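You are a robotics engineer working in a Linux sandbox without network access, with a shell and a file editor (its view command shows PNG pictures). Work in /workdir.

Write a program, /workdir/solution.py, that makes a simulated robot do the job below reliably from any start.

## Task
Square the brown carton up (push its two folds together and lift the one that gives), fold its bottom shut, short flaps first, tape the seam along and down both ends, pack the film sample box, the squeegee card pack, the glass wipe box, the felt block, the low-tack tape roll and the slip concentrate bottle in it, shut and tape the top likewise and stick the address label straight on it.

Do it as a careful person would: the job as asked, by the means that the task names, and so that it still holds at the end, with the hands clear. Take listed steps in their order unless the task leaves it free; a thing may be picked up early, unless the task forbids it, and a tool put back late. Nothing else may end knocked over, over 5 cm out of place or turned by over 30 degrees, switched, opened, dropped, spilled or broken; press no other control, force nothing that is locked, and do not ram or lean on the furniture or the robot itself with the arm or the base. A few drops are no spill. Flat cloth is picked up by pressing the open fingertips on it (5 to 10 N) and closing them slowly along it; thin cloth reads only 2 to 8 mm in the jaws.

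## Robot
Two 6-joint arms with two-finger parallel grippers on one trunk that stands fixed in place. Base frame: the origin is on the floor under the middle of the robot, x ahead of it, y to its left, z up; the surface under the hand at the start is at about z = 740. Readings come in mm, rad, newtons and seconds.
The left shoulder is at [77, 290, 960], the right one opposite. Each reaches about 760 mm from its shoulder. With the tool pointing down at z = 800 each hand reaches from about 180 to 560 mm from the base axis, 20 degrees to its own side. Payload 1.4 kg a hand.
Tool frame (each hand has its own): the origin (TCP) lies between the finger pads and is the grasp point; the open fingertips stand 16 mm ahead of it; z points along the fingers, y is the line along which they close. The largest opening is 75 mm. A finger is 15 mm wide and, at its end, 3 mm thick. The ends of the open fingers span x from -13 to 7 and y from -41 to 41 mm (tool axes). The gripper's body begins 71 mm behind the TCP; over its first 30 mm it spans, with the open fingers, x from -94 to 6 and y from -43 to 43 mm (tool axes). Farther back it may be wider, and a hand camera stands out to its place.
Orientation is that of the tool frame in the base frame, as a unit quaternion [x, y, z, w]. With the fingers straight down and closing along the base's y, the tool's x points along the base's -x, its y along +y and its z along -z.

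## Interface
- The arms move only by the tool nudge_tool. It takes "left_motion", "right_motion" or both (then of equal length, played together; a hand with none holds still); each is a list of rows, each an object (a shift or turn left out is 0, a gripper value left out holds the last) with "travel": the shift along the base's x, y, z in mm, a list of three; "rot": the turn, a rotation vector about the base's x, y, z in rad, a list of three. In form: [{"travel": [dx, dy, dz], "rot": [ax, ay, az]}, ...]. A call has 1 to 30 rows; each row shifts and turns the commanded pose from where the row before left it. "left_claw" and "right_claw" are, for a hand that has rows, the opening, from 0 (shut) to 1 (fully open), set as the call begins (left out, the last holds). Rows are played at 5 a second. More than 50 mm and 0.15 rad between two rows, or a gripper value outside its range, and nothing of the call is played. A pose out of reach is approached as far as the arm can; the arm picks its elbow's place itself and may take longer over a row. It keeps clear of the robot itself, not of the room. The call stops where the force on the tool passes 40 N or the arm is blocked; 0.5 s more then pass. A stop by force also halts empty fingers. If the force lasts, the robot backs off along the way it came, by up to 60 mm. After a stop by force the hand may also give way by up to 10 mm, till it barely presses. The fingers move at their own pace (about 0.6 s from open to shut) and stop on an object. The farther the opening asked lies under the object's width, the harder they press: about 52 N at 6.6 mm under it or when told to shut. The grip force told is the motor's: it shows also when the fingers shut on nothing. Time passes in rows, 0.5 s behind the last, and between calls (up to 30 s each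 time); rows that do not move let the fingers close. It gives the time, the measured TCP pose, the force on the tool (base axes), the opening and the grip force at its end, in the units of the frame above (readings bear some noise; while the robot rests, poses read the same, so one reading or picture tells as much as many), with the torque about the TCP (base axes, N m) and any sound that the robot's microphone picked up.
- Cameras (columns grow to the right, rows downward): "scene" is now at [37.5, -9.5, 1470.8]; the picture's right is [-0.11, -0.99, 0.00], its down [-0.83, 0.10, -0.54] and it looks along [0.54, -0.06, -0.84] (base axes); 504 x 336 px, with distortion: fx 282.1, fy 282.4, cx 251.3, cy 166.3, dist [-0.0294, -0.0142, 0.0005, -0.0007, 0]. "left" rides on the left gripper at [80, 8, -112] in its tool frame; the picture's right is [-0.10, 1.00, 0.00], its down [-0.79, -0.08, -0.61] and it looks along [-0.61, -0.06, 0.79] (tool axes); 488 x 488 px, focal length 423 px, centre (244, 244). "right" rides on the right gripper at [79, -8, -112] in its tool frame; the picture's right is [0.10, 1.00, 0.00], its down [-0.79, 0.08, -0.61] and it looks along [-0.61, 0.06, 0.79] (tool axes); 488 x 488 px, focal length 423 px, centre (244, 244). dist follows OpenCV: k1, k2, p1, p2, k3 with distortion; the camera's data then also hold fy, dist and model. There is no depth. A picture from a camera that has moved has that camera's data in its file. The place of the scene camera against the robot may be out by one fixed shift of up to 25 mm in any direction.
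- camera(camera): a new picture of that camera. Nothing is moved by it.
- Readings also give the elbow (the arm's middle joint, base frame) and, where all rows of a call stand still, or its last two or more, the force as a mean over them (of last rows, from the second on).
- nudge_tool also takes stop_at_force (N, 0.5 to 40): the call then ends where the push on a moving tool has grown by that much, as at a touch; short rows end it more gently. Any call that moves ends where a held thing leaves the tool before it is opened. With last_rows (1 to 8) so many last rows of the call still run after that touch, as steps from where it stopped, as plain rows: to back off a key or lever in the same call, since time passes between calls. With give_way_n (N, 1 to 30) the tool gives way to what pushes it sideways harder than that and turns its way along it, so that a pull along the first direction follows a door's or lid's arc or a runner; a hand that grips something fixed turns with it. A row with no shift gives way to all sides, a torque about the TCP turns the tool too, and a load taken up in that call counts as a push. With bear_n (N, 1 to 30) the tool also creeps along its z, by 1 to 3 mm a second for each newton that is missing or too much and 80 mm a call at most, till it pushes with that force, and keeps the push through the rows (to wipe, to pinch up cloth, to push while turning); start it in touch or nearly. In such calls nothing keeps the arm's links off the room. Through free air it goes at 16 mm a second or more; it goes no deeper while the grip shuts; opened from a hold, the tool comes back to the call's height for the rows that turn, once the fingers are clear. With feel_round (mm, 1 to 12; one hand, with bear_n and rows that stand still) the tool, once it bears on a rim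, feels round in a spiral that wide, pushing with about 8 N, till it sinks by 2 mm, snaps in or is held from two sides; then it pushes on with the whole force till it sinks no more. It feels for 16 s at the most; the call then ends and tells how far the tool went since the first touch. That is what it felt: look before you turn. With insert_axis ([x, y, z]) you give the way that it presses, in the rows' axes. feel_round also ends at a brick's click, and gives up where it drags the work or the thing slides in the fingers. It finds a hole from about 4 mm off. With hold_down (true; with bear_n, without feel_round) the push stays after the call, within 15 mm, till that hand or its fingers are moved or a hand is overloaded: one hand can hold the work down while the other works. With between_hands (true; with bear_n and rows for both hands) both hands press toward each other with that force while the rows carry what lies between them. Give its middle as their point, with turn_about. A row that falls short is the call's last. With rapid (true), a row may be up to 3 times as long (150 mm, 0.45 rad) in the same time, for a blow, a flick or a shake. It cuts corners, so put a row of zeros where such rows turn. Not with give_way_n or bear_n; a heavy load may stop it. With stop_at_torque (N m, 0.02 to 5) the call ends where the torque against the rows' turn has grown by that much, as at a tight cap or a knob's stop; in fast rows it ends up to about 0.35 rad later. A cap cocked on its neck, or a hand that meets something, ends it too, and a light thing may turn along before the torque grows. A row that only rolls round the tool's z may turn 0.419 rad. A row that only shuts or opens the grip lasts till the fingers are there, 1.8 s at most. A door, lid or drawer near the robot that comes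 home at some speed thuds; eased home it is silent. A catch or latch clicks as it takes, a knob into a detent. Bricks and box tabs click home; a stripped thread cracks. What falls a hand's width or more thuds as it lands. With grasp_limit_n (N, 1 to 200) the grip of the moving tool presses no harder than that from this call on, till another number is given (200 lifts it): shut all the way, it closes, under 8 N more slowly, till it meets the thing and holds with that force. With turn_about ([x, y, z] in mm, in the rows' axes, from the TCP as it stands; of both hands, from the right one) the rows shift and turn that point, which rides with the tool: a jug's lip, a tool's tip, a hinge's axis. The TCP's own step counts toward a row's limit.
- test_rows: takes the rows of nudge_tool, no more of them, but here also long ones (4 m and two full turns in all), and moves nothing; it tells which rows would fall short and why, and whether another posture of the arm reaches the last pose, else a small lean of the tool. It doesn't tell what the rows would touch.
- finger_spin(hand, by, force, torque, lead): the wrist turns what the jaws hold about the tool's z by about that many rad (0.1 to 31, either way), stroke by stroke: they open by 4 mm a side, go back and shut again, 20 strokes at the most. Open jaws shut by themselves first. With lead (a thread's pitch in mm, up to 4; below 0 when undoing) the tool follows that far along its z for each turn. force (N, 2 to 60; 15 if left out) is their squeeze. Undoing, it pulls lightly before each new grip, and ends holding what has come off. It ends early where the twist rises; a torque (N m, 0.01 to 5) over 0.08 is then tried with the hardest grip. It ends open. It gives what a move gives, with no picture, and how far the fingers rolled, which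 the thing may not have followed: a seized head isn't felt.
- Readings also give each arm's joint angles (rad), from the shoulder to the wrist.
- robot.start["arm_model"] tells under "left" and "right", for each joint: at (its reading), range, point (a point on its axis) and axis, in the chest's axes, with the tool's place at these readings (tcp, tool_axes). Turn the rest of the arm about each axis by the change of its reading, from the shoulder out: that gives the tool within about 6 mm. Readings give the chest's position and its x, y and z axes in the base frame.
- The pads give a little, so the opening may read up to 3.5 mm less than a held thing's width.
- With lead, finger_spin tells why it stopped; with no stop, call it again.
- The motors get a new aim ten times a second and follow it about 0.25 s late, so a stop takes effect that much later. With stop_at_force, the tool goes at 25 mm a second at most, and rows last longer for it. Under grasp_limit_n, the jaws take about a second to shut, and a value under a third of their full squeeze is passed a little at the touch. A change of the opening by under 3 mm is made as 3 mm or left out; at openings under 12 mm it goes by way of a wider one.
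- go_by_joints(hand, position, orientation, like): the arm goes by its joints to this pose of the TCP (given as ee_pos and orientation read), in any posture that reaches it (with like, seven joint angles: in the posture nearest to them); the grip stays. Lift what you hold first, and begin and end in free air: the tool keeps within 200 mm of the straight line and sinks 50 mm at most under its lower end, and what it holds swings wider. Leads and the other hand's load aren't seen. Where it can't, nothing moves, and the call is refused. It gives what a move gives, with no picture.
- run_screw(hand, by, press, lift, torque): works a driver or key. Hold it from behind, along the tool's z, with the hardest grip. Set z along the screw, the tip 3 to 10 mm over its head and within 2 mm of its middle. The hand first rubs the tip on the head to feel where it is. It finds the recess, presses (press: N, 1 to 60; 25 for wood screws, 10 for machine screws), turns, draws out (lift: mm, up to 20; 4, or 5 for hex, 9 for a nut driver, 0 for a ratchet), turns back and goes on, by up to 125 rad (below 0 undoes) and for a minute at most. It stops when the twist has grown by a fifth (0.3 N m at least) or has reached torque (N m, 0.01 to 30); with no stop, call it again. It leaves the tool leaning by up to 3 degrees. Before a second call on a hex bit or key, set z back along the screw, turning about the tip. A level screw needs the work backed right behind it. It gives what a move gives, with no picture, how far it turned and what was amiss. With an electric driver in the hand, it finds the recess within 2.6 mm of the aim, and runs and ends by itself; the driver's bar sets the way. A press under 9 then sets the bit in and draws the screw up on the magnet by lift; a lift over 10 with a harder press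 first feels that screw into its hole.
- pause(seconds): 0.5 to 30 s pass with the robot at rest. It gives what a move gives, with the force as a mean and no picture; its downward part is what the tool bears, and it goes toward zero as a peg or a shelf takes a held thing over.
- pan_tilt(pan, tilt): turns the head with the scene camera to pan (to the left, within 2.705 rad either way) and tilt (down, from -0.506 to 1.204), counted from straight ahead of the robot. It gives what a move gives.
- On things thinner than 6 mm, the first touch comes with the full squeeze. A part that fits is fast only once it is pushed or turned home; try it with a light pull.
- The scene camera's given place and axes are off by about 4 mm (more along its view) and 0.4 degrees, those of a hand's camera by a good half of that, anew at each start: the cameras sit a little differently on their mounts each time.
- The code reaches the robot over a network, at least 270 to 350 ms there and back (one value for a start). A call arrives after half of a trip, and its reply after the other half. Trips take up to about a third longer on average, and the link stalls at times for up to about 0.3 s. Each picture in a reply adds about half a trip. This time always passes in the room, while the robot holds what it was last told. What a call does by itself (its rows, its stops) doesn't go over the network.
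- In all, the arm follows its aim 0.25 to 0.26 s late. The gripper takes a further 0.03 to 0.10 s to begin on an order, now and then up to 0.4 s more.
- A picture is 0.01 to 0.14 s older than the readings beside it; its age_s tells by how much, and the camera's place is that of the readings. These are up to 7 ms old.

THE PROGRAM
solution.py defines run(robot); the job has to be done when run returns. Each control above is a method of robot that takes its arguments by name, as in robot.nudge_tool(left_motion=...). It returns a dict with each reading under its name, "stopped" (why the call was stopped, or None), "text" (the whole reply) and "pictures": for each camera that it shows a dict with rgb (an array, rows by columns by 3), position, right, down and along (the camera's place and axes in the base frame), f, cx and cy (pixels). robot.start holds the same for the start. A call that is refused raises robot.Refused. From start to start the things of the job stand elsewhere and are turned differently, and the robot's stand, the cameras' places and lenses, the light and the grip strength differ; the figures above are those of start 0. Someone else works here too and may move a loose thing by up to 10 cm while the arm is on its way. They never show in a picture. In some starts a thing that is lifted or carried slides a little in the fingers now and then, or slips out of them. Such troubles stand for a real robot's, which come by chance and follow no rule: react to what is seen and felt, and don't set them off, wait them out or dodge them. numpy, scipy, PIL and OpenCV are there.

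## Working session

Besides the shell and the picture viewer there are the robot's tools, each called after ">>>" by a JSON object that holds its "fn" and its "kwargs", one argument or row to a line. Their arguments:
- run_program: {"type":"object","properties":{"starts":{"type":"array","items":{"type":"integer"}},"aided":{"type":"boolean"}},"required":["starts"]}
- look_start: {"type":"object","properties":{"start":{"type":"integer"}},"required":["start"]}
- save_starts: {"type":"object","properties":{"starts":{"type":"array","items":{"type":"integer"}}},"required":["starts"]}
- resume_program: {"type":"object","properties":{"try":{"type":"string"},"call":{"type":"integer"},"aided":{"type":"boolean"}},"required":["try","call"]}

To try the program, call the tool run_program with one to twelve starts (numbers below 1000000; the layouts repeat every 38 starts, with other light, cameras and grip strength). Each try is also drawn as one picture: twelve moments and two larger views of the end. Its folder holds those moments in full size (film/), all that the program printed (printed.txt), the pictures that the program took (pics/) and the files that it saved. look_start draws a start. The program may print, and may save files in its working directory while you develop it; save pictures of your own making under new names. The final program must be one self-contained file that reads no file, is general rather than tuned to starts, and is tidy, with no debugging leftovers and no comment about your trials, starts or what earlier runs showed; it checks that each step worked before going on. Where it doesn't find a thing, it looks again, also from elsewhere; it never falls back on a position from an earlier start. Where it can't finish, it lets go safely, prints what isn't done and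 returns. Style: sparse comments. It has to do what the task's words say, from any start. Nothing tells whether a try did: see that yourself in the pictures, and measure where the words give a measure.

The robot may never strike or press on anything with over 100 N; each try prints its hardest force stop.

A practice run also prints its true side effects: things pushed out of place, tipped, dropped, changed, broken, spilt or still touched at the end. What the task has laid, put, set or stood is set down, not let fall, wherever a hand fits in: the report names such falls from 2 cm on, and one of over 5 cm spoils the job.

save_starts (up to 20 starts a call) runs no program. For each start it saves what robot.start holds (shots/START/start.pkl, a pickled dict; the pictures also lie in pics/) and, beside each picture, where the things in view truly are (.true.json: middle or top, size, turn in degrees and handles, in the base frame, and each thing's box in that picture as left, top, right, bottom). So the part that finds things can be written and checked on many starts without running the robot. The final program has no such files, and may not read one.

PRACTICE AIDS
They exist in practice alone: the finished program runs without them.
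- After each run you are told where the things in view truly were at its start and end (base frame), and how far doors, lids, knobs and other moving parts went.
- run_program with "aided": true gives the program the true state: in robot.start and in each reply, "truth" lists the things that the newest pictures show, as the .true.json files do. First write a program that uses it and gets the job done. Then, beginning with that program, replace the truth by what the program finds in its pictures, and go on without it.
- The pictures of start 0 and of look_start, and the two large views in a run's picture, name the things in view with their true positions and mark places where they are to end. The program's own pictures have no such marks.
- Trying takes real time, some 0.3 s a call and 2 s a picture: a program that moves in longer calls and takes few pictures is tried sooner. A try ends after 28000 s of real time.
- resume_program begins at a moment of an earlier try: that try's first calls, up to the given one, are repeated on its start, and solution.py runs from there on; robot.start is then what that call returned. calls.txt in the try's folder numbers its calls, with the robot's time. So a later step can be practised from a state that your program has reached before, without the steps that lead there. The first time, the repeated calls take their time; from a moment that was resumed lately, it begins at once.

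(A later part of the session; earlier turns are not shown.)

>>> {"fn": "run_program", "kwargs": {
  "starts": [191,192,194,195,196,198,199,200,201,202,203,204],
  "aided": false
}}

```text
start 191: the program ran to its end; ended at 1617 s after 786 calls; force stops 0; side effects: none; picture: runs/104_start191/film.png
truly, at the start (base frame, mm): brown carton middle [495.0, 35.0, 742.0], turned -90.0 degrees; film sample box middle [597.0, 294.0, 758.0], turned -22.0 degrees; brown carton inside top [450.0, 35.0, 818.0], turned -90.0 degrees; squeegee card pack middle [457.0, 437.0, 749.0], turned -140.0 degrees; glass wipe box middle [420.0, 238.0, 754.0], turned 15.0 degrees; felt block middle [608.0, 197.0, 752.0], turned 95.0 degrees; low-tack tape roll middle [727.0, 193.0, 749.0], turned 43.0 degrees; brown carton back bottom flap middle [406.0, -115.0, 751.0], turned to 0.0 degrees (shut 90.0, open 0.0); brown carton front bottom flap middle [406.0, 35.0, 742.0], turned to 0.0 degrees (shut 90.0, open 0.0); brown carton left bottom flap middle [410.0, 70.0, 748.0], turned to 0.0 degrees (shut 90.0, open 0.0); brown carton right bottom flap middle [410.0, -150.0, 744.0], turned to -0.0 degrees (shut 90.0, open 0.0); brown carton back wall middle [495.0, -115.0, 751.0], turned to 178.0 degrees (shut 90.0, open 0.0); brown carton left wall middle [495.0, 70.0, 748.0], turned to 2.0 degrees (shut 90.0, open 0.0); brown carton back top flap middle [584.0, -115.0, 751.0], turned to 0.0 degrees (shut 90.0, open 0.0); brown carton front top flap middle [584.0, 35.0, 742.0], turned to 0.0 degrees (shut 90.0, open 0.0); brown carton left top flap middle [580.0, 70.0, 748.0], turned to 0.0 degrees (shut 90.0, open 0.0)
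truly, at the end (base frame, mm): brown carton middle [508.0, 29.0, 792.0], turned -29.0 degrees; address label middle [456.0, -64.0, 845.0], turned -120.0 degrees; red tape gun middle [519.0, -392.0, 769.0], turned 2.0 degrees
truly, parts that move: brown carton back bottom flap turns from 90 (shut) to 0 (open) degrees: 0 at the start, -16.8 to 90.4 on the way, 90 at the end; brown carton front bottom flap turns from 90 (shut) to 0 (open) degrees: 0 at the start, 0 to 91 on the way, 90 at the end; brown carton left bottom flap turns from 90 (shut) to 0 (open) degrees: 0 at the start, -1.8 to 103.7 on the way, 89.7 at the end; brown carton right bottom flap turns from 90 (shut) to 0 (open) degrees: -0 at the start, -0 to 156.3 on the way, 89.7 at the end; brown carton back wall turns from 90 (shut) to 0 (open) degrees: 178 at the start, 45 to 178 on the way, 90.8 at the end; brown carton left wall turns from 90 (shut) to 0 (open) degrees: 2 at the start, 2 to 135 on the way, 89.2 at the end; brown carton back top flap turns from 90 (shut) to 0 (open) degrees: 0 at the start, 0 to 90.4 on the way, 90 at the end; brown carton front top flap turns from 90 (shut) to 0 (open) degrees: 0 at the start, -8.6 to 90.3 on the way, 90.2 at the end
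left: []

start 192: the program ran to its end; ended at 1625 s after 788 calls; force stops 1, the hardest at 40 N; side effects: none; picture: runs/104_start192/film.png
truly, at the start (base frame, mm): brown carton middle [445.0, -15.0, 742.0], turned -90.0 degrees; film sample box middle [679.0, 264.0, 758.0], turned -15.0 degrees; brown carton inside top [400.0, -15.0, 818.0], turned -90.0 degrees; squeegee card pack middle [663.0, 71.0, 749.0], turned -108.0 degrees; glass wipe box middle [422.0, 150.0, 754.0], turned -153.0 degrees; felt block middle [472.0, 364.0, 752.0], turned 2.0 degrees; low-tack tape roll middle [325.0, 359.0, 749.0], turned -56.0 degrees; slip concentrate bottle middle [334.0, 150.0, 775.0], turned 8.0 degrees; brown carton front bottom flap middle [356.0, -15.0, 742.0], turned to 0.0 degrees (shut 90.0, open 0.0); brown carton back bottom flap middle [356.0, -165.0, 751.0], turned to 0.0 degrees (shut 90.0, open 0.0); brown carton left bottom flap middle [360.0, 20.0, 748.0], turned to 0.0 degrees (shut 90.0, open 0.0); brown carton back wall middle [445.0, -165.0, 751.0], turned to 178.0 degrees (shut 90.0, open 0.0); brown carton left wall middle [445.0, 20.0, 748.0], turned to 2.0 degrees (shut 90.0, open 0.0); brown carton front top flap middle [534.0, -15.0, 742.0], turned to 0.0 degrees (shut 90.0, open 0.0); brown carton left top flap middle [530.0, 20.0, 748.0], turned to 0.0 degrees (shut 90.0, open 0.0); brown carton back top flap middle [534.0, -165.0, 751.0], turned to 0.0 degrees (shut 90.0, open 0.0)
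truly, at the end (base frame, mm): brown carton middle [455.0, -26.0, 792.0], turned -36.0 degrees; address label middle [393.0, -114.0, 845.0], turned -126.0 degrees; red tape gun middle [474.0, -445.0, 769.0], turned 1.0 degrees; brown carton back wall middle [367.0, -152.0, 792.0], turned to 90.8 degrees (shut 90.0, open 0.0); brown carton back top flap middle [389.0, -121.0, 843.0], turned to 90.2 degrees (shut 90.0, open 0.0)
truly, parts that move: brown carton front bottom flap turns from 90 (shut) to 0 (open) degrees: 0 at the start, 0 to 90.6 on the way, 90 at the end; brown carton back bottom flap turns from 90 (shut) to 0 (open) degrees: 0 at the start, -17 to 90.3 on the way, 90 at the end; brown carton left bottom flap turns from 90 (shut) to 0 (open) degrees: 0 at the start, -1.4 to 95.1 on the way, 89.7 at the end; brown carton back wall turns from 90 (shut) to 0 (open) degrees: 178 at the start, 45 to 178 on the way, 90.8 at the end; brown carton left wall turns from 90 (shut) to 0 (open) degrees: 2 at the start, 2 to 135 on the way, 89.2 at the end; brown carton front top flap turns from 90 (shut) to 0 (open) degrees: 0 at the start, -15.5 to 90.3 on the way, 90.2 at the end; brown carton left top flap turns from 90 (shut) to 0 (open) degrees: 0 at the start, -1.3 to 99.7 on the way, 89.9 at the end; brown carton back top flap turns from 90 (shut) to 0 (open) degrees: 0 at the start, 0 to 90.4 on the way, 90.2 at the end
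left: []

start 194: the program ran to its end; ended at 1760 s after 895 calls; force stops 0; side effects: none; picture: runs/104_start194/film.png
truly, at the start (base frame, mm): film sample box middle [682.0, 218.0, 758.0], turned 11.0 degrees; brown carton inside top [446.0, -83.0, 818.0], turned -112.0 degrees; squeegee card pack middle [639.0, 43.0, 749.0], turned -116.0 degrees; glass wipe box middle [459.0, 336.0, 754.0], turned 40.0 degrees; felt block middle [412.0, 164.0, 752.0], turned 161.0 degrees; low-tack tape roll middle [530.0, 143.0, 749.0], turned 161.0 degrees; slip concentrate bottle middle [583.0, 304.0, 775.0], turned 172.0 degrees; address label middle [630.0, -385.0, 815.0], turned -90.0 degrees; brown carton back bottom flap middle [349.0, -206.0, 751.0], turned to 0.0 degrees (shut 90.0, open 0.0); brown carton front bottom flap middle [405.0, -67.0, 742.0], turned to 0.0 degrees (shut 90.0, open 0.0); brown carton left bottom flap middle [422.0, -35.0, 748.0], turned to 0.0 degrees (shut 90.0, open 0.0); brown carton back wall middle [431.0, -239.0, 751.0], turned to 178.0 degrees (shut 90.0, open 0.0); brown carton left wall middle [501.0, -67.0, 748.0], turned to 2.0 degrees (shut 90.0, open 0.0); brown carton back top flap middle [514.0, -272.0, 751.0], turned to 0.0 degrees (shut 90.0, open 0.0); brown carton front top flap middle [570.0, -133.0, 742.0], turned to 0.0 degrees (shut 90.0, open 0.0); brown carton left top flap middle [579.0, -99.0, 748.0], turned to 0.0 degrees (shut 90.0, open 0.0)
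truly, at the end (base frame, mm): brown carton middle [469.0, -28.0, 792.0], turned -39.0 degrees; address label middle [405.0, -112.0, 845.0], turned -128.0 degrees; red tape gun middle [468.0, -493.0, 769.0], turned 1.0 degrees; brown carton back wall middle [374.0, -149.0, 792.0], turned to 90.9 degrees (shut 90.0, open 0.0); brown carton back top flap middle [398.0, -120.0, 843.0], turned to 90.1 degrees (shut 90.0, open 0.0)
truly, parts that move: brown carton back bottom flap turns from 90 (shut) to 0 (open) degrees: 0 at the start, -15 to 90.4 on the way, 90 at the end; brown carton front bottom flap turns from 90 (shut) to 0 (open) degrees: 0 at the start, 0 to 90.8 on the way, 90 at the end; brown carton left bottom flap turns from 90 (shut) to 0 (open) degrees: 0 at the start, -0.8 to 100.7 on the way, 89.7 at the end; brown carton back wall turns from 90 (shut) to 0 (open) degrees: 178 at the start, 45 to 178 on the way, 90.9 at the end; brown carton left wall turns from 90 (shut) to 0 (open) degrees: 2 at the start, 2 to 135 on the way, 89.1 at the end; brown carton back top flap turns from 90 (shut) to 0 (open) degrees: 0 at the start, 0 to 90.4 on the way, 90.1 at the end; brown carton front top flap turns from 90 (shut) to 0 (open) degrees: 0 at the start, -14.8 to 90.3 on the way, 90.2 at the end; brown carton left top flap turns from 90 (shut) to 0 (open) degrees: 0 at the start, -1.3 to 102.5 on the way, 89.9 at the end
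TROUBLE 1436s fold and tape the top the roller has left its track
left: []

start 195: the program ran to its end; ended at 781 s after 370 calls; force stops 0; side effects: none; picture: runs/104_start195/film.png
truly, at the start (base frame, mm): brown carton middle [345.0, -65.0, 742.0], turned -90.0 degrees; film sample box middle [461.0, 288.0, 758.0], turned -123.0 degrees; brown carton inside top [300.0, -65.0, 818.0], turned -90.0 degrees; squeegee card pack middle [600.0, 233.0, 749.0], turned 119.0 degrees; glass wipe box middle [242.0, 185.0, 754.0], turned -163.0 degrees; felt block middle [354.0, 253.0, 752.0], turned 131.0 degrees; low-tack tape roll middle [409.0, 97.0, 749.0], turned 161.0 degrees; slip concentrate bottle middle [243.0, 292.0, 775.0], turned -102.0 degrees; address label middle [530.0, -385.0, 815.0], turned -90.0 degrees; brown carton left bottom flap middle [260.0, -30.0, 748.0], turned to 0.0 degrees (shut 90.0, open 0.0); brown carton front bottom flap middle [256.0, -65.0, 742.0], turned to 0.0 degrees (shut 90.0, open 0.0); brown carton left wall middle [345.0, -30.0, 748.0], turned to 2.0 degrees (shut 90.0, open 0.0); brown carton back bottom flap middle [256.0, -215.0, 751.0], turned to 0.0 degrees (shut 90.0, open 0.0); brown carton back wall middle [345.0, -215.0, 751.0], turned to 178.0 degrees (shut 90.0, open 0.0); brown carton left top flap middle [430.0, -30.0, 748.0], turned to 0.0 degrees (shut 90.0, open 0.0); brown carton front top flap middle [434.0, -65.0, 742.0], turned to 0.0 degrees (shut 90.0, open 0.0)
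truly, at the end (base frame, mm): brown carton middle [535.0, -72.0, 937.0], turned -76.0 degrees; film sample box middle [461.0, 288.0, 758.0], turned -123.0 degrees; squeegee card pack middle [600.0, 233.0, 749.0], turned 119.0 degrees; glass wipe box middle [406.0, 419.0, 754.0], turned -161.0 degrees; felt block middle [354.0, 253.0, 752.0], turned 131.0 degrees; low-tack tape roll middle [671.0, 338.0, 749.0], turned -165.0 degrees; slip concentrate bottle middle [243.0, 292.0, 775.0], turned -102.0 degrees; address label middle [530.0, -385.0, 815.0], turned -90.0 degrees; red tape gun middle [339.0, -549.0, 769.0], turned 34.0 degrees; label feeder middle [556.0, -385.0, 777.0], turned -90.0 degrees
truly, parts that move: brown carton left bottom flap turns from 90 (shut) to 0 (open) degrees: 0 at the start, 0 to 109.3 on the way, 89.9 at the end; brown carton front bottom flap turns from 90 (shut) to 0 (open) degrees: 0 at the start, -0.1 to 90.8 on the way, 90.2 at the end; brown carton left wall turns from 90 (shut) to 0 (open) degrees: 2 at the start, 2 to 135 on the way, 89.8 at the end; brown carton back bottom flap turns from 90 (shut) to 0 (open) degrees: 0 at the start, -17.3 to 90.4 on the way, 90.1 at the end; brown carton back wall turns from 90 (shut) to 0 (open) degrees: 178 at the start, 45 to 178 on the way, 90.2 at the end; brown carton left top flap turns from 90 (shut) to 0 (open) degrees: 0 at the start, 0 to 3.4 on the way, 0.7 at the end; brown carton front top flap turns from 90 (shut) to 0 (open) degrees: 0 at the start, 0 to 2.4 on the way, 1.1 at the end; brown carton back top flap turns from 90 (shut) to 0 (open) degrees: 0 at the start, -0.4 to 7.3 on the way, 3.1 at the end
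TROUBLE 714s turn it over lost sight of the carton
TROUBLE 724s turn it over lost sight of the carton
TROUBLE 735s turn it over lost sight of the carton
TROUBLE 746s turn it over lost sight of the carton
TROUBLE 759s turn it over lost sight of the carton
TROUBLE 770s turn it over lost sight of the carton
left: ['turn it over', 'glass wipe box']

start 196: the program ran to its end; ended at 1461 s after 711 calls; force stops 0; side effects: none; picture: runs/104_start196/film.png
truly, at the start (base frame, mm): brown carton middle [381.0, -24.0, 742.0], turned -109.0 degrees; film sample box middle [420.0, 435.0, 758.0], turned 107.0 degrees; brown carton inside top [339.0, -9.0, 818.0], turned -109.0 degrees; squeegee card pack middle [454.0, 217.0, 749.0], turned -155.0 degrees; glass wipe box middle [263.0, 162.0, 754.0], turned -83.0 degrees; felt block middle [235.0, 289.0, 752.0], turned -136.0 degrees; low-tack tape roll middle [604.0, 267.0, 749.0], turned -85.0 degrees; slip concentrate bottle middle [501.0, 311.0, 775.0], turned -6.0 degrees; brown carton back bottom flap middle [248.0, -136.0, 751.0], turned to 0.0 degrees (shut 90.0, open 0.0); brown carton front bottom flap middle [297.0, 5.0, 742.0], turned to 0.0 degrees (shut 90.0, open 0.0); brown carton left bottom flap middle [312.0, 37.0, 748.0], turned to 0.0 degrees (shut 90.0, open 0.0); brown carton back wall middle [332.0, -165.0, 751.0], turned to 178.0 degrees (shut 90.0, open 0.0); brown carton left wall middle [392.0, 9.0, 748.0], turned to 2.0 degrees (shut 90.0, open 0.0); brown carton back top flap middle [415.0, -195.0, 751.0], turned to 0.0 degrees (shut 90.0, open 0.0); brown carton front top flap middle [465.0, -53.0, 742.0], turned to 0.0 degrees (shut 90.0, open 0.0); brown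 carton left top flap middle [473.0, -19.0, 748.0], turned to 0.0 degrees (shut 90.0, open 0.0)
truly, at the end (base frame, mm): address label middle [406.0, -117.0, 845.0], turned -128.0 degrees; red tape gun middle [347.0, -374.0, 769.0], turned 1.0 degrees; brown carton back wall middle [377.0, -153.0, 792.0], turned to 90.9 degrees (shut 90.0, open 0.0); brown carton back top flap middle [400.0, -122.0, 843.0], turned to 90.2 degrees (shut 90.0, open 0.0); label feeder middle [571.0, -378.0, 777.0], turned -93.0 degrees
truly, parts that move: brown carton back bottom flap turns from 90 (shut) to 0 (open) degrees: 0 at the start, -18.4 to 90.3 on the way, 90 at the end; brown carton front bottom flap turns from 90 (shut) to 0 (open) degrees: 0 at the start, -0.1 to 90.9 on the way, 90 at the end; brown carton left bottom flap turns from 90 (shut) to 0 (open) degrees: 0 at the start, -2.1 to 104.1 on the way, 89.8 at the end; brown carton back wall turns from 90 (shut) to 0 (open) degrees: 178 at the start, 45 to 178 on the way, 90.9 at the end; brown carton left wall turns from 90 (shut) to 0 (open) degrees: 2 at the start, 2 to 135 on the way, 89.1 at the end; brown carton back top flap turns from 90 (shut) to 0 (open) degrees: 0 at the start, 0 to 90.4 on the way, 90.2 at the end; brown carton front top flap turns from 90 (shut) to 0 (open) degrees: 0 at the start, -13.4 to 90.3 on the way, 90.2 at the end; brown carton left top flap turns from 90 (shut) to 0 (open) degrees: 0 at the start, 0 to 100.2 on the way, 89.9 at the end
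left: []

start 198: the program ran to its end; ended at 1444 s after 679 calls; force stops 0; side effects: none; picture: runs/104_start198/film.png
truly, at the start (base frame, mm): brown carton middle [370.0, -113.0, 742.0], turned -72.0 degrees; film sample box middle [557.0, 31.0, 758.0], turned 88.0 degrees; brown carton inside top [328.0, -127.0, 818.0], turned -72.0 degrees; squeegee card pack middle [367.0, 118.0, 749.0], turned -147.0 degrees; glass wipe box middle [407.0, 377.0, 754.0], turned -82.0 degrees; felt block middle [247.0, 121.0, 752.0], turned 76.0 degrees; low-tack tape roll middle [508.0, 341.0, 749.0], turned 143.0 degrees; slip concentrate bottle middle [451.0, 223.0, 775.0], turned 7.0 degrees; address label middle [637.0, -379.0, 815.0], turned -86.0 degrees; brown carton left bottom flap middle [278.0, -106.0, 748.0], turned to 0.0 degrees (shut 90.0, open 0.0); brown carton front bottom flap middle [286.0, -140.0, 742.0], turned to 0.0 degrees (shut 90.0, open 0.0); brown carton left wall middle [359.0, -79.0, 748.0], turned to 2.0 degrees (shut 90.0, open 0.0); brown carton left top flap middle [439.0, -52.0, 748.0], turned to 0.0 degrees (shut 90.0, open 0.0); brown carton back bottom flap middle [333.0, -283.0, 751.0], turned to 0.0 degrees (shut 90.0, open 0.0); brown carton front top flap middle [454.0, -85.0, 742.0], turned to 0.0 degrees (shut 90.0, open 0.0); brown carton back wall middle [417.0, -255.0, 751.0], turned to 178.0 degrees (shut 90.0, open 0.0)
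truly, at the end (base frame, mm): address label middle [400.0, -111.0, 845.0], turned -129.0 degrees; red tape gun middle [392.0, -495.0, 769.0], turned -15.0 degrees; brown carton back wall middle [370.0, -145.0, 792.0], turned to 91.5 degrees (shut 90.0, open 0.0); brown carton back top flap middle [393.0, -115.0, 843.0], turned to 90.3 degrees (shut 90.0, open 0.0)
truly, parts that move: brown carton left bottom flap turns from 90 (shut) to 0 (open) degrees: 0 at the start, -1.4 to 98.6 on the way, 89.7 at the end; brown carton front bottom flap turns from 90 (shut) to 0 (open) degrees: 0 at the start, 0 to 90.7 on the way, 90 at the end; brown carton left wall turns from 90 (shut) to 0 (open) degrees: 2 at the start, 2 to 135 on the way, 88.5 at the end; brown carton left top flap turns from 90 (shut) to 0 (open) degrees: 0 at the start, -1.6 to 122 on the way, 89.9 at the end; brown carton back bottom flap turns from 90 (shut) to 0 (open) degrees: 0 at the start, -16.6 to 90.4 on the way, 90 at the end; brown carton front top flap turns from 90 (shut) to 0 (open) degrees: 0 at the start, -12.5 to 90.3 on the way, 90.2 at the end; brown carton back wall turns from 90 (shut) to 0 (open) degrees: 178 at the start, 45 to 178 on the way, 91.5 at the end; brown carton back top flap turns from 90 (shut) to 0 (open) degrees: 0 at the start, 0 to 90.3 on the way, 90.3 at the end
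left: []

start 199: the program ran to its end; ended at 1611 s after 773 calls; force stops 0; side effects: none; picture: runs/104_start199/film.png
truly, at the start (base frame, mm): brown carton middle [389.0, 17.0, 742.0], turned -87.0 degrees; film sample box middle [627.0, 327.0, 758.0], turned -156.0 degrees; brown carton inside top [345.0, 15.0, 818.0], turned -87.0 degrees; squeegee card pack middle [662.0, 149.0, 749.0], turned -43.0 degrees; glass wipe box middle [522.0, 210.0, 754.0], turned 159.0 degrees; felt block middle [424.0, 220.0, 752.0], turned -53.0 degrees; low-tack tape roll middle [331.0, 378.0, 749.0], turned 177.0 degrees; slip concentrate bottle middle [397.0, 300.0, 775.0], turned -20.0 degrees; brown carton back bottom flap middle [308.0, -137.0, 751.0], turned to 0.0 degrees (shut 90.0, open 0.0); brown carton front bottom flap middle [300.0, 13.0, 742.0], turned to 0.0 degrees (shut 90.0, open 0.0); brown carton left bottom flap middle [303.0, 48.0, 748.0], turned to 0.0 degrees (shut 90.0, open 0.0); brown carton back wall middle [396.0, -133.0, 751.0], turned to 178.0 degrees (shut 90.0, open 0.0); brown carton left wall middle [387.0, 52.0, 748.0], turned to 2.0 degrees (shut 90.0, open 0.0); brown carton back top flap middle [485.0, -128.0, 751.0], turned to 0.0 degrees (shut 90.0, open 0.0); brown carton front top flap middle [478.0, 21.0, 742.0], turned to 0.0 degrees (shut 90.0, open 0.0); brown carton left top flap middle [472.0, 56.0, 748.0], turned to 0.0 degrees (shut 90.0, open 0.0)
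truly, at the end (base frame, mm): address label middle [409.0, -112.0, 845.0], turned -128.0 degrees; red tape gun middle [472.0, -307.0, 769.0], turned 2.0 degrees; brown carton back wall middle [381.0, -145.0, 792.0], turned to 90.4 degrees (shut 90.0, open 0.0); brown carton back top flap middle [404.0, -114.0, 843.0], turned to 90.2 degrees (shut 90.0, open 0.0)
truly, parts that move: brown carton back bottom flap turns from 90 (shut) to 0 (open) degrees: 0 at the start, -17.6 to 90.4 on the way, 90 at the end; brown carton front bottom flap turns from 90 (shut) to 0 (open) degrees: 0 at the start, 0 to 90.8 on the way, 90 at the end; brown carton left bottom flap turns from 90 (shut) to 0 (open) degrees: 0 at the start, -1.7 to 99.3 on the way, 89.7 at the end; brown carton back wall turns from 90 (shut) to 0 (open) degrees: 178 at the start, 45 to 178 on the way, 90.4 at the end; brown carton left wall turns from 90 (shut) to 0 (open) degrees: 2 at the start, 2 to 135 on the way, 89.6 at the end; brown carton back top flap turns from 90 (shut) to 0 (open) degrees: 0 at the start, 0 to 90.3 on the way, 90.2 at the end; brown carton front top flap turns from 90 (shut) to 0 (open) degrees: 0 at the start, -12.1 to 90.3 on the way, 90.2 at the end; brown carton left top flap turns from 90 (shut) to 0 (open) degrees: 0 at the start, -1.2 to 122.3 on the way, 89.9 at the end
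TROUBLE 814s squeegee card pack a thing slipped out of the left hand
TROUBLE 1287s fold and tape the top the tape has not taken
left: []

start 200: the program ran to its end; ended at 1769 s after 748 calls; force stops 1, the hardest at 40 N; side effects: kit slip on the floor; kit slip was dropped, not set down; slip concentrate bottle was let fall 69 cm into its place; picture: runs/104_start200/film.png
truly, at the start (base frame, mm): brown carton middle [433.0, 1.0, 742.0], turned -74.0 degrees; film sample box middle [600.0, 257.0, 758.0], turned -63.0 degrees; brown carton inside top [390.0, -11.0, 818.0], turned -74.0 degrees; squeegee card pack middle [448.0, 430.0, 749.0], turned -24.0 degrees; glass wipe box middle [390.0, 210.0, 754.0], turned -166.0 degrees; felt block middle [297.0, 166.0, 752.0], turned 86.0 degrees; low-tack tape roll middle [490.0, 285.0, 749.0], turned 111.0 degrees; slip concentrate bottle middle [629.0, 112.0, 775.0], turned 172.0 degrees; address label middle [560.0, -321.0, 815.0], turned -99.0 degrees; brown carton back bottom flap middle [388.0, -167.0, 751.0], turned to 0.0 degrees (shut 90.0, open 0.0); brown carton front bottom flap middle [348.0, -23.0, 742.0], turned to 0.0 degrees (shut 90.0, open 0.0); brown carton left bottom flap middle [342.0, 12.0, 748.0], turned to 0.0 degrees (shut 90.0, open 0.0); brown carton back wall middle [474.0, -143.0, 751.0], turned to 178.0 degrees (shut 90.0, open 0.0); brown carton left wall middle [424.0, 35.0, 748.0], turned to 2.0 degrees (shut 90.0, open 0.0); brown carton left top flap middle [506.0, 58.0, 748.0], turned to 0.0 degrees (shut 90.0, open 0.0); brown carton back top flap middle [559.0, -119.0, 751.0], turned to 0.0 degrees (shut 90.0, open 0.0)
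truly, at the end (base frame, mm): brown carton middle [440.0, 96.0, 792.0], turned -37.0 degrees; film sample box middle [348.0, 29.0, 765.0], turned 145.0 degrees; squeegee card pack middle [393.0, 61.0, 755.0], turned -38.0 degrees; glass wipe box middle [472.0, 19.0, 761.0], turned 135.0 degrees; felt block middle [376.0, 11.0, 793.0], turned 144.0 degrees; low-tack tape roll middle [437.0, -37.0, 757.0], turned 77.0 degrees; slip concentrate bottle middle [93.0, 407.0, 17.0], turned 119.0 degrees; address label middle [560.0, -321.0, 815.0], turned -99.0 degrees; red tape gun middle [414.0, -549.0, 769.0], turned 33.0 degrees; brown carton left top flap middle [305.0, 102.0, 877.0], turned to -1.1 degrees (shut 90.0, open 0.0); brown carton left wall middle [305.0, 102.0, 792.0], turned to 88.5 degrees (shut 90.0, open 0.0)
truly, parts that move: brown carton back bottom flap turns from 90 (shut) to 0 (open) degrees: 0 at the start, -17 to 90.4 on the way, 90.1 at the end; brown carton front bottom flap turns from 90 (shut) to 0 (open) degrees: 0 at the start, 0 to 91.1 on the way, 90.1 at the end; brown carton left bottom flap turns from 90 (shut) to 0 (open) degrees: 0 at the start, -2.1 to 109.8 on the way, 89.8 at the end; brown carton back wall turns from 90 (shut) to 0 (open) degrees: 178 at the start, 45 to 178 on the way, 91.5 at the end; brown carton left wall turns from 90 (shut) to 0 (open) degrees: 2 at the start, 2 to 135 on the way, 88.5 at the end; brown carton left top flap turns from 90 (shut) to 0 (open) degrees: 0 at the start, -1.1 to 3.4 on the way, -1.1 at the end; brown carton back top flap turns from 90 (shut) to 0 (open) degrees: 0 at the start, -0.6 to 3.2 on the way, 0.8 at the end; brown carton front top flap turns from 90 (shut) to 0 (open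) degrees: 0 at the start, -13.4 to 2.6 on the way, -2.8 at the end
TROUBLE 264s square the carton up the walls do not give
TROUBLE 633s fold and tape the bottom the roller has left its track
TROUBLE 1105s slip concentrate bottle a thing slipped out of the left hand
TROUBLE 1132s slip concentrate bottle a thing slipped out of the left hand
TROUBLE 1288s slip concentrate bottle the slip concentrate bottle is nowhere to be seen
TROUBLE 1443s slip concentrate bottle the slip concentrate bottle is nowhere to be seen
TROUBLE 1616s slip concentrate bottle the slip concentrate bottle is nowhere to be seen
TROUBLE 1760s slip concentrate bottle the slip concentrate bottle is nowhere to be seen
left: ['slip concentrate bottle', 'move it to be taped']

start 201: the program ran to its end; ended at 1663 s after 802 calls; force stops 1, the hardest at 40 N; side effects: none; picture: runs/104_start201/film.png
truly, at the start (base frame, mm): brown carton middle [411.0, -43.0, 742.0], turned -84.0 degrees; film sample box middle [509.0, 253.0, 758.0], turned -175.0 degrees; brown carton inside top [366.0, -48.0, 818.0], turned -84.0 degrees; squeegee card pack middle [288.0, 200.0, 749.0], turned 98.0 degrees; glass wipe box middle [468.0, 378.0, 754.0], turned -30.0 degrees; felt block middle [410.0, 144.0, 752.0], turned -54.0 degrees; low-tack tape roll middle [366.0, 309.0, 749.0], turned 70.0 degrees; slip concentrate bottle middle [607.0, -12.0, 775.0], turned 176.0 degrees; address label middle [610.0, -419.0, 815.0], turned -88.0 degrees; brown carton back bottom flap middle [339.0, -202.0, 751.0], turned to 0.0 degrees (shut 90.0, open 0.0); brown carton front bottom flap middle [322.0, -53.0, 742.0], turned to 0.0 degrees (shut 90.0, open 0.0); brown carton left bottom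 flap middle [322.0, -17.0, 748.0], turned to 0.0 degrees (shut 90.0, open 0.0); brown carton back wall middle [428.0, -192.0, 751.0], turned to 178.0 degrees (shut 90.0, open 0.0); brown carton left wall middle [407.0, -8.0, 748.0], turned to 2.0 degrees (shut 90.0, open 0.0); brown carton back top flap middle [516.0, -181.0, 751.0], turned to 0.0 degrees (shut 90.0, open 0.0); brown carton front top flap middle [499.0, -33.0, 742.0], turned to 0.0 degrees (shut 90.0, open 0.0)
truly, at the end (base frame, mm): brown carton middle [472.0, -26.0, 792.0], turned -39.0 degrees; film sample box middle [376.0, -93.0, 765.0], turned 143.0 degrees; brown carton inside top [423.0, -86.0, 748.0], turned -39.0 degrees; squeegee card pack middle [427.0, -60.0, 755.0], turned 140.0 degrees; glass wipe box middle [501.0, -106.0, 761.0], turned -42.0 degrees; felt block middle [404.0, -112.0, 793.0], turned -39.0 degrees; low-tack tape roll middle [464.0, -160.0, 757.0], turned -21.0 degrees; slip concentrate bottle middle [444.0, -77.0, 798.0], turned 168.0 degrees; address label middle [618.0, -419.0, 831.0], turned -88.0 degrees; red tape gun middle [427.0, -491.0, 769.0], turned 6.0 degrees; brown carton back wall middle [377.0, -147.0, 792.0], turned to 90.7 degrees (shut 90.0, open 0.0); brown carton back top flap middle [401.0, -117.0, 843.0], turned to 90.0 degrees (shut 90.0, open 0.0)
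truly, parts that move: brown carton back bottom flap turns from 90 (shut) to 0 (open) degrees: 0 at the start, -17.5 to 90.3 on the way, 90 at the end; brown carton front bottom flap turns from 90 (shut) to 0 (open) degrees: 0 at the start, 0 to 90.7 on the way, 90 at the end; brown carton left bottom flap turns from 90 (shut) to 0 (open) degrees: 0 at the start, -1.6 to 96.5 on the way, 89.7 at the end; brown carton back wall turns from 90 (shut) to 0 (open) degrees: 178 at the start, 45 to 178 on the way, 90.7 at the end; brown carton left wall turns from 90 (shut) to 0 (open) degrees: 2 at the start, 2 to 135 on the way, 89.3 at the end; brown carton back top flap turns from 90 (shut) to 0 (open) degrees: 0 at the start, -0.3 to 90.4 on the way, 90 at the end; brown carton front top flap turns from 90 (shut) to 0 (open) degrees: 0 at the start, -14 to 90.3 on the way, 90.3 at the end; brown carton left top flap turns from 90 (shut) to 0 (open) degrees: 0 at the start, 0 to 106.1 on the way, 90 at the end
TROUBLE 278s square the carton up the walls do not give
TROUBLE 920s film sample box a thing slipped out of the left hand
TROUBLE 1403s fold and tape the top a thing slipped out of the right hand
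TROUBLE 1612s address label found no way to label the carton
TROUBLE 1620s address label found no way to label the carton
TROUBLE 1630s address label found no way to label the carton
TROUBLE 1637s address label found no way to label the carton
TROUBLE 1645s address label found no way to label the carton
TROUBLE 1654s address label found no way to label the carton
left: ['address label', 'clear the hands']

start 202: the program ran to its end; ended at 1501 s after 730 calls; force stops 0; side effects: none; picture: runs/104_start202/film.png
truly, at the start (base frame, mm): brown carton middle [328.0, -28.0, 742.0], turned -77.0 degrees; film sample box middle [384.0, 212.0, 758.0], turned 1.0 degrees; brown carton inside top [285.0, -37.0, 818.0], turned -77.0 degrees; squeegee card pack middle [412.0, 319.0, 749.0], turned -133.0 degrees; glass wipe box middle [565.0, 246.0, 754.0], turned -33.0 degrees; felt block middle [503.0, 91.0, 752.0], turned 63.0 degrees; low-tack tape roll middle [306.0, 337.0, 749.0], turned 20.0 degrees; slip concentrate bottle middle [415.0, 436.0, 775.0], turned -40.0 degrees; brown carton left bottom flap middle [238.0, -12.0, 748.0], turned to 0.0 degrees (shut 90.0, open 0.0); brown carton front bottom flap middle [242.0, -47.0, 742.0], turned to 0.0 degrees (shut 90.0, open 0.0); brown carton left wall middle [320.0, 7.0, 748.0], turned to 2.0 degrees (shut 90.0, open 0.0); brown carton left top flap middle [403.0, 25.0, 748.0], turned to 0.0 degrees (shut 90.0, open 0.0); brown carton front top flap middle [415.0, -8.0, 742.0], turned to 0.0 degrees (shut 90.0, open 0.0); brown carton back bottom flap middle [275.0, -193.0, 751.0], turned to 0.0 degrees (shut 90.0, open 0.0); brown carton back wall middle [361.0, -174.0, 751.0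], turned to 178.0 degrees (shut 90.0, open 0.0); brown carton back top flap middle [448.0, -154.0, 751.0], turned to 0.0 degrees (shut 90.0, open 0.0)
truly, at the end (base frame, mm): brown carton middle [453.0, -11.0, 792.0], turned -37.0 degrees; address label middle [384.0, -100.0, 845.0], turned -128.0 degrees; red tape gun middle [428.0, -487.0, 769.0], turned -4.0 degrees; brown carton back wall middle [361.0, -134.0, 792.0], turned to 90.2 degrees (shut 90.0, open 0.0); brown carton back top flap middle [384.0, -104.0, 843.0], turned to 90.0 degrees (shut 90.0, open 0.0)
truly, parts that move: brown carton left bottom flap turns from 90 (shut) to 0 (open) degrees: 0 at the start, 0 to 101.5 on the way, 89.7 at the end; brown carton front bottom flap turns from 90 (shut) to 0 (open) degrees: 0 at the start, 0 to 90.7 on the way, 90 at the end; brown carton left wall turns from 90 (shut) to 0 (open) degrees: 2 at the start, 2 to 135 on the way, 89.8 at the end; brown carton left top flap turns from 90 (shut) to 0 (open) degrees: 0 at the start, 0 to 97.5 on the way, 89.9 at the end; brown carton front top flap turns from 90 (shut) to 0 (open) degrees: 0 at the start, -15.2 to 90.3 on the way, 90.2 at the end; brown carton back bottom flap turns from 90 (shut) to 0 (open) degrees: 0 at the start, -16.4 to 90.4 on the way, 90 at the end; brown carton back wall turns from 90 (shut) to 0 (open) degrees: 178 at the start, 45 to 178 on the way, 90.2 at the end; brown carton back top flap turns from 90 (shut) to 0 (open) degrees: 0 at the start, 0 to 90.4 on the way, 90 at the end
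left: []

start 203: the program ran to its end; ended at 1478 s after 720 calls; force stops 0; side effects: none; picture: runs/104_start203/film.png
truly, at the start (base frame, mm): brown carton middle [395.0, -4.0, 742.0], turned -56.0 degrees; film sample box middle [476.0, 229.0, 758.0], turned 13.0 degrees; brown carton inside top [358.0, -29.0, 818.0], turned -56.0 degrees; squeegee card pack middle [590.0, 26.0, 749.0], turned -2.0 degrees; glass wipe box middle [387.0, 476.0, 754.0], turned 11.0 degrees; felt block middle [286.0, 188.0, 752.0], turned -119.0 degrees; low-tack tape roll middle [388.0, 324.0, 749.0], turned 74.0 degrees; slip concentrate bottle middle [557.0, 121.0, 775.0], turned 156.0 degrees; brown carton left bottom flap middle [305.0, -22.0, 748.0], turned to 0.0 degrees (shut 90.0, open 0.0); brown carton front bottom flap middle [321.0, -53.0, 742.0], turned to 0.0 degrees (shut 90.0, open 0.0); brown carton left wall middle [375.0, 25.0, 748.0], turned to 2.0 degrees (shut 90.0, open 0.0); brown carton left top flap middle [446.0, 72.0, 748.0], turned to 0.0 degrees (shut 90.0, open 0.0); brown carton back bottom flap middle [404.0, -178.0, 751.0], turned to 0.0 degrees (shut 90.0, open 0.0); brown carton front top flap middle [469.0, 45.0, 742.0], turned to 0.0 degrees (shut 90.0, open 0.0); brown carton back wall middle [478.0, -129.0, 751.0], turned to 178.0 degrees (shut 90.0, open 0.0); brown carton back top flap middle [552.0, -79.0, 751.0], turned to 0.0 degrees (shut 90.0, open 0.0)
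truly, at the end (base frame, mm): brown carton middle [449.0, 29.0, 792.0], turned -29.0 degrees; address label middle [395.0, -66.0, 845.0], turned -117.0 degrees; red tape gun middle [410.0, -421.0, 769.0], turned -4.0 degrees
truly, parts that move: brown carton left bottom flap turns from 90 (shut) to 0 (open) degrees: 0 at the start, -0.6 to 95.2 on the way, 89.7 at the end; brown carton front bottom flap turns from 90 (shut) to 0 (open) degrees: 0 at the start, 0 to 90.4 on the way, 90 at the end; brown carton left wall turns from 90 (shut) to 0 (open) degrees: 2 at the start, 2 to 135 on the way, 88.4 at the end; brown carton left top flap turns from 90 (shut) to 0 (open) degrees: 0 at the start, 0 to 110.6 on the way, 89.9 at the end; brown carton back bottom flap turns from 90 (shut) to 0 (open) degrees: 0 at the start, -18 to 90.3 on the way, 90 at the end; brown carton front top flap turns from 90 (shut) to 0 (open) degrees: 0 at the start, -15.1 to 90.3 on the way, 90.2 at the end; brown carton back wall turns from 90 (shut) to 0 (open) degrees: 178 at the start, 45 to 178 on the way, 91.6 at the end; brown carton back top flap turns from 90 (shut) to 0 (open) degrees: 0 at the start, -0.5 to 90.3 on the way, 90.1 at the end
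left: []

start 204: the program ran to its end; ended at 1632 s after 772 calls; force stops 1, the hardest at 40 N; side effects: none; picture: runs/104_start204/film.png
truly, at the start (base frame, mm): brown carton middle [389.0, -88.0, 742.0], turned -114.0 degrees; film sample box middle [457.0, 219.0, 758.0], turned -28.0 degrees; brown carton inside top [348.0, -70.0, 818.0], turned -114.0 degrees; squeegee card pack middle [382.0, 101.0, 749.0], turned 79.0 degrees; glass wipe box middle [278.0, 104.0, 754.0], turned -86.0 degrees; felt block middle [234.0, 199.0, 752.0], turned -89.0 degrees; low-tack tape roll middle [316.0, 255.0, 749.0], turned 70.0 degrees; slip concentrate bottle middle [536.0, 46.0, 775.0], turned -33.0 degrees; address label middle [589.0, -400.0, 815.0], turned -104.0 degrees; brown carton back bottom flap middle [248.0, -189.0, 751.0], turned to 0.0 degrees (shut 90.0, open 0.0); brown carton back wall middle [329.0, -225.0, 751.0], turned to 178.0 degrees (shut 90.0, open 0.0); brown carton front bottom flap middle [307.0, -52.0, 742.0], turned to 0.0 degrees (shut 90.0, open 0.0); brown carton left bottom flap middle [325.0, -21.0, 748.0], turned to 0.0 degrees (shut 90.0, open 0.0); brown carton left wall middle [403.0, -55.0, 748.0], turned to 2.0 degrees (shut 90.0, open 0.0); brown carton back top flap middle [410.0, -260.0, 751.0], turned to 0.0 degrees (shut 90.0, open 0.0); brown carton front top flap middle [470.0, -123.0, 742.0], turned to 0.0 degrees (shut 90.0, open 0.0)
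truly, at the end (base frame, mm): address label middle [404.0, -116.0, 845.0], turned -128.0 degrees; red tape gun middle [361.0, -509.0, 769.0], turned 19.0 degrees; brown carton back wall middle [369.0, -153.0, 792.0], turned to 90.8 degrees (shut 90.0, open 0.0); brown carton back top flap middle [393.0, -123.0, 843.0], turned to 90.1 degrees (shut 90.0, open 0.0)
truly, parts that move: brown carton back bottom flap turns from 90 (shut) to 0 (open) degrees: 0 at the start, -17.6 to 90.4 on the way, 90 at the end; brown carton back wall turns from 90 (shut) to 0 (open) degrees: 178 at the start, 45 to 178 on the way, 90.8 at the end; brown carton front bottom flap turns from 90 (shut) to 0 (open) degrees: 0 at the start, -0.2 to 90.9 on the way, 90 at the end; brown carton left bottom flap turns from 90 (shut) to 0 (open) degrees: 0 at the start, -0.6 to 109 on the way, 89.7 at the end; brown carton left wall turns from 90 (shut) to 0 (open) degrees: 2 at the start, 2 to 135 on the way, 89.2 at the end; brown carton back top flap turns from 90 (shut) to 0 (open) degrees: 0 at the start, -0.7 to 90.4 on the way, 90.1 at the end; brown carton front top flap turns from 90 (shut) to 0 (open) degrees: 0 at the start, -14.8 to 90.3 on the way, 90.2 at the end; brown carton left top flap turns from 90 (shut) to 0 (open) degrees: 0 at the start, -0.9 to 101.5 on the way, 89.9 at the end
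TROUBLE 966s film sample box a thing slipped out of the left hand
TROUBLE 1344s fold and tape the top the tape has not taken
left: []
```

```bash
cd /workdir; W=170 tools/lg 104_195 'CK fold and tape the bottom' 'zzzz' | head -50; cat src/turn.py
```

```text
CK fold and tape the bottom 664s call +300
 clasps [(18, [0.0, -0.71, 0.71], 45), (11, [0.0, 0.85, 0.52], 65)]
 choose lay the carton down [11.2]
survey v58 670s 0.89 0.99 74 at 443,-90,866 y-43 sh90
 clasped 679s nobox | l e-2,0,-2 F-7,6,-1 r e2,1,-1 F10,-6,-2 
 tips [ 0 -1 4] [ 1 -1 3] 684s nobox | l e0,-2,3 F-5,8,0 r e2,0,2 F5,-9,1 
survey v59 688s 0.64 0.98 32 at 558,-46,818 y-60 sh90
survey v59 688s 0.79 0.99 75 at 515,-66,866 y-60 sh90
survey v59 688s 0.64 0.98 32 at 558,-46,818 y-60 sh90
 clasps [(18, [0.0, -0.71, 0.71], 45), (17, [0.0, 0.72, 0.69], 65)]
 clasps [(17, [-0.0, -0.75, 0.66], 45), (17, [0.0, 0.72, 0.69], 65)]
 choose lay the carton down [16.8]
survey v60 692s 0.79 0.99 77 at 515,-66,866 y-60 sh90
 clasped 699s nobox | l e-3,-1,0 F-5,8,-1 r e0,2,-3 F8,-7,-2 
 tips [-2 -4 11] [ 1 1 11] 704s nobox | l e-4,-5,11 F-3,9,1 r e1,1,10 F3,-10,2 
survey v61 709s 0.44 0.94 26 at 637,-58,818 y-76 sh90
survey v61 709s 0.35 0.89 37 at 561,-74,866 y-75 sh90
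survey v61 709s 0.44 0.94 26 at 637,-58,818 y-76 sh90
survey v62 714s 0.42 0.94 22 at 638,-59,818 y-75 sh90
survey v62 714s 0.38 0.89 39 at 561,-75,866 y-75 sh90
survey v62 714s 0.42 0.94 22 at 638,-59,818 y-75 sh90
survey v64 714s 0.42 0.94 22 at 637,-59,818 y-75 sh90
survey v64 714s 0.22 0.83 -1 at 587,-33,866 y13 sh90
survey v64 714s 0.45 0.88 31 at 607,-5,818 y-166 sh90
survey v64 714s 0.37 0.91 -13 at 593,-81,866 y-107 sh90
survey v64 714s 0.32 0.89 -11 at 633,-84,818 y65 sh90
survey v64 714s 0.43 0.92 2 at 582,-82,866 y-92 sh90
survey v64 714s 0.44 0.93 3 at 629,-88,818 y90 sh90
survey v64 714s 0.37 0.89 40 at 561,-74,866 y-75 sh90
survey v64 714s 0.42 0.94 22 at 637,-59,818 y104 sh90
survey v64 714s 0.38 0.89 40 at 561,-74,866 y-75 sh90
survey v64 714s 0.35 0.90 0 at 615,-61,818 y113 sh90
turn it over: lost sight of the carton
CK trouble 714s call +326
survey v66 724s 0.42 0.94 22 at 637,-59,818 y-75 sh90
survey v67 724s 0.42 0.94 21 at 637,-59,818 y-75 sh90
survey v69 724s 0.41 0.94 23 at 638,-59,818 y-75 sh90
survey v69 724s 0.24 0.83 -1 at 585,-33,866 y13 sh90
survey v69 724s 0.44 0.88 33 at 608,-4,818 y-166 sh90
survey v69 724s 0.38 0.91 -13 at 592,-81,866 y-107 sh90
survey v69 724s 0.31 0.89 -6 at 635,-86,818 y66 sh90
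survey v69 724s 0.44 0.92 4 at 580,-82,866 y-92 sh90
survey v69 724s 0.44 0.93 3 at 629,-88,818 y90 sh90
survey v69 724s 0.37 0.89 40 at 561,-74,866 y-75 sh90
survey v69 724s 0.41 0.94 23 at 638,-59,818 y104 sh90
survey v69 724s 0.38 0.89 40 at 562,-74,866 y-74 sh90
survey v69 724s 0.41 0.94 23 at 638,-59,818 y104 sh90
turn it over: lost sight of the carton
CK trouble 724s call +334
survey v71 735s 0.42 0.94 24 at 638,-59,818 y-75 sh90


# ---------------------------------------------------------------- moving the carton

class Turning:
    def clasps(self, path, spot, axis, fuss):
        """Ways to hold the carton between two fingertips on a line through spot, along a path of poses.

        A tip grips only where the flat side of one finger faces the wall; fuss tells how much that counts."""
        b, box = self.bot, self.box
        half = (LENGTH * axis[0] + WIDTH * axis[1]) / 2 + BOARD
        marks = path[::max(1, (len(path) - 1) // 3)]
        rooms = [{'carton': [(T @ inv(box.pose) @ P, size) for P, size in box.solids()]} for T in marks]
        side = np.sign(sum(T[:3, :3] @ axis for T in marks) @ (-0.2, 1, 0))

        def tips(h, poses, R, gap):
            n = axis * side * SIGN[h]
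            return [pointed(apply(T, spot + n * (half + gap)), rot(EZ, heading_of(T[:3, :3] @ -n)) @ R) for T in poses]

        def attitudes():
            for lean, off, roll in itertools.product((25, 35, 45, 55, 65), (0, -20, 20, -40, 40, -55, 55), (90, -90, 70, -70, 110, -110, 45, -45, 135, -135, 0, 180)):
                R = leaning(rad(off), rad(lean))
                R = R @ rot(EZ, heading_of(R[0]) + rad(roll))
                yield 18 - fuss * (max(0, abs(R[0, 0]) - 0.15) + max(0, 0.6 - abs(R[0, 1])) + 2 * max(0, 0.42 - R[0, 2])) - 0.03 * abs(off), R

        def rated(h, bound, R):
            score = b.merit(h, tips(h, [path[0], path[-1]], R, 30), 8, skip=['arm', 'carton'], opening=0) + 10
            for T, room in zip(tips(h, marks, R, 0), rooms) if score > -50 else []:
                score = min(score, b.merit(h, [T], skip=['arm', 'fingers'], opening=0, instead=room))
            return bound - 18 + score
        best = {h: lazy_best(attitudes(), functools.partial(rated, h), 500) for h in SIDES}
        print('   clasps', [(round(s), R[0].round(2).tolist(), round(deg(math.acos(-R[2, 2])))) for s, R in best.values()]) #DEV
        return min(score for score, _ in best.values()), lambda h, poses, gap: tips(h, poses, best[h][1], gap)

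    def lead(self, legs, tips, force, **pace):
        """Clasp the carton and take it through some lists of poses, steering the soft arms back after each."""
        b, start = self.bot, self.box.pose

        def inward(h, T):
            return unit(tips(h, [T], 0)[0][:3, 3] - tips(h, [T], 1)[0][:3, 3])
        self.together(**{h: tips(h, [start], 30)[0] for h in SIDES}, claw={'left': 0, 'right': 0})
        if self.stirred():
            return
        b.move(**{h: tips(h, [start], 12) for h in SIDES}, speed=60)
        b.settle(*SIDES)
        b.move(**{h: tips(h, [start], 2) for h in SIDES}, speed=25)
        b.move(press={h: force * inward(h, start) for h in SIDES}, least=8)
        self.note('clasped') #DEV
        steer, now = {h: np.zeros(3) for h in SIDES}, start
        for leg in legs:
            for h in SIDES:
                stray = b.error(h) + steer[h]
                steer[h] = np.clip(steer[h] - 0.5 * (stray - (stray @ inward(h, now)) * inward(h, now)), -14, 14)
            now = leg[-1]
            stop = b.move(**{h: [shifted(T, steer[h]) for T in tips(h, leg, 2)] for h in SIDES},
                          press={h: [force * inward(h, T) for T in leg] for h in SIDES}, **pace)
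            self.note('tips %s %s' % tuple((b.error(h) + steer[h]).round().astype(int) for h in SIDES)) #DEV
            if stop or sum(b.error(h) @ inward(h, now) for h in SIDES) > 25:
                break
        b.move(press={h: np.zeros(3) for h in SIDES}, least=8)
        b.move(**{h: tips(h, [now], 30) for h in SIDES}, speed=50)
        self.resurvey([self.box.moved(T) for T in (legs[-1][-1], start, now)])

    def tumble(self, veer):
        """Poses in which the carton is lifted by a pivot, swings over on it and is set down on a long wall; and that pivot."""
        B = self.box.pose
        ahead = B[:3, 1] * np.sign(B[:3, 1] @ (1, 0.5, 0))
        pivot, path = B[:3, 3] - 50 * ahead - 5 * EZ, []
        for angle, on, up in ((0, 0, 0), (10, 6, 20), (20, 12, 37), (30, 18, 50), (40, 24, 59), (55, 30, 66), (65, 55, 50), (75, 75, 28), (90, 85, 5)):
            T = turned(turned(B, cross(EZ, ahead), rad(angle), pivot), EZ, veer * min(angle / 55, 1), pivot)
            path.append(shifted(T, on * rot(EZ, veer) @ ahead + up * EZ))
        return path, apply(inv(B), pivot)

    def lay_down(self):
        """Tip the carton, which stands on its top flaps, away from the robot onto a long wall."""
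        for last in (False, True):
            ways = [(*self.clasps(path, pivot, EX, 40), path) for path, pivot in map(self.tumble, (rad(-15), rad(-30)))]
            if last or max(way[0] for way in ways) > 3:
                break
            self.bring(vec(max(430, self.bounds[0, 0] + 115), -80, rad(122)))
        tips, path = self.choose(ways, 'lay the carton down', -4)
        self.lead([path[1:]], tips, 10.0, least=3)

    def move_box(self, goal):
        """Slide the standing carton to another place between two fingertips."""
        B = self.box.pose
        path = [blend(B, goal, t) for t in np.linspace(0, 1, 4)]
        step = abs((goal[:3, 3] - B[:3, 3]) @ B[:3, :3])
        ways = [(*self.clasps(path, spot, axis, 12), axis) for spot, axis in ((vec(0, 45, 0), EX), (vec(0, -45, 0), EX), (vec(0, 0, 0), EY))]
        tips, = self.choose([(score + 10 * (step @ axis) / (norm(step) + 1), tips) for score, tips, axis in ways], 'move the carton', -6)
        self.lead([[T] for T in path[1:]], tips, 7.0, speed=40)
```

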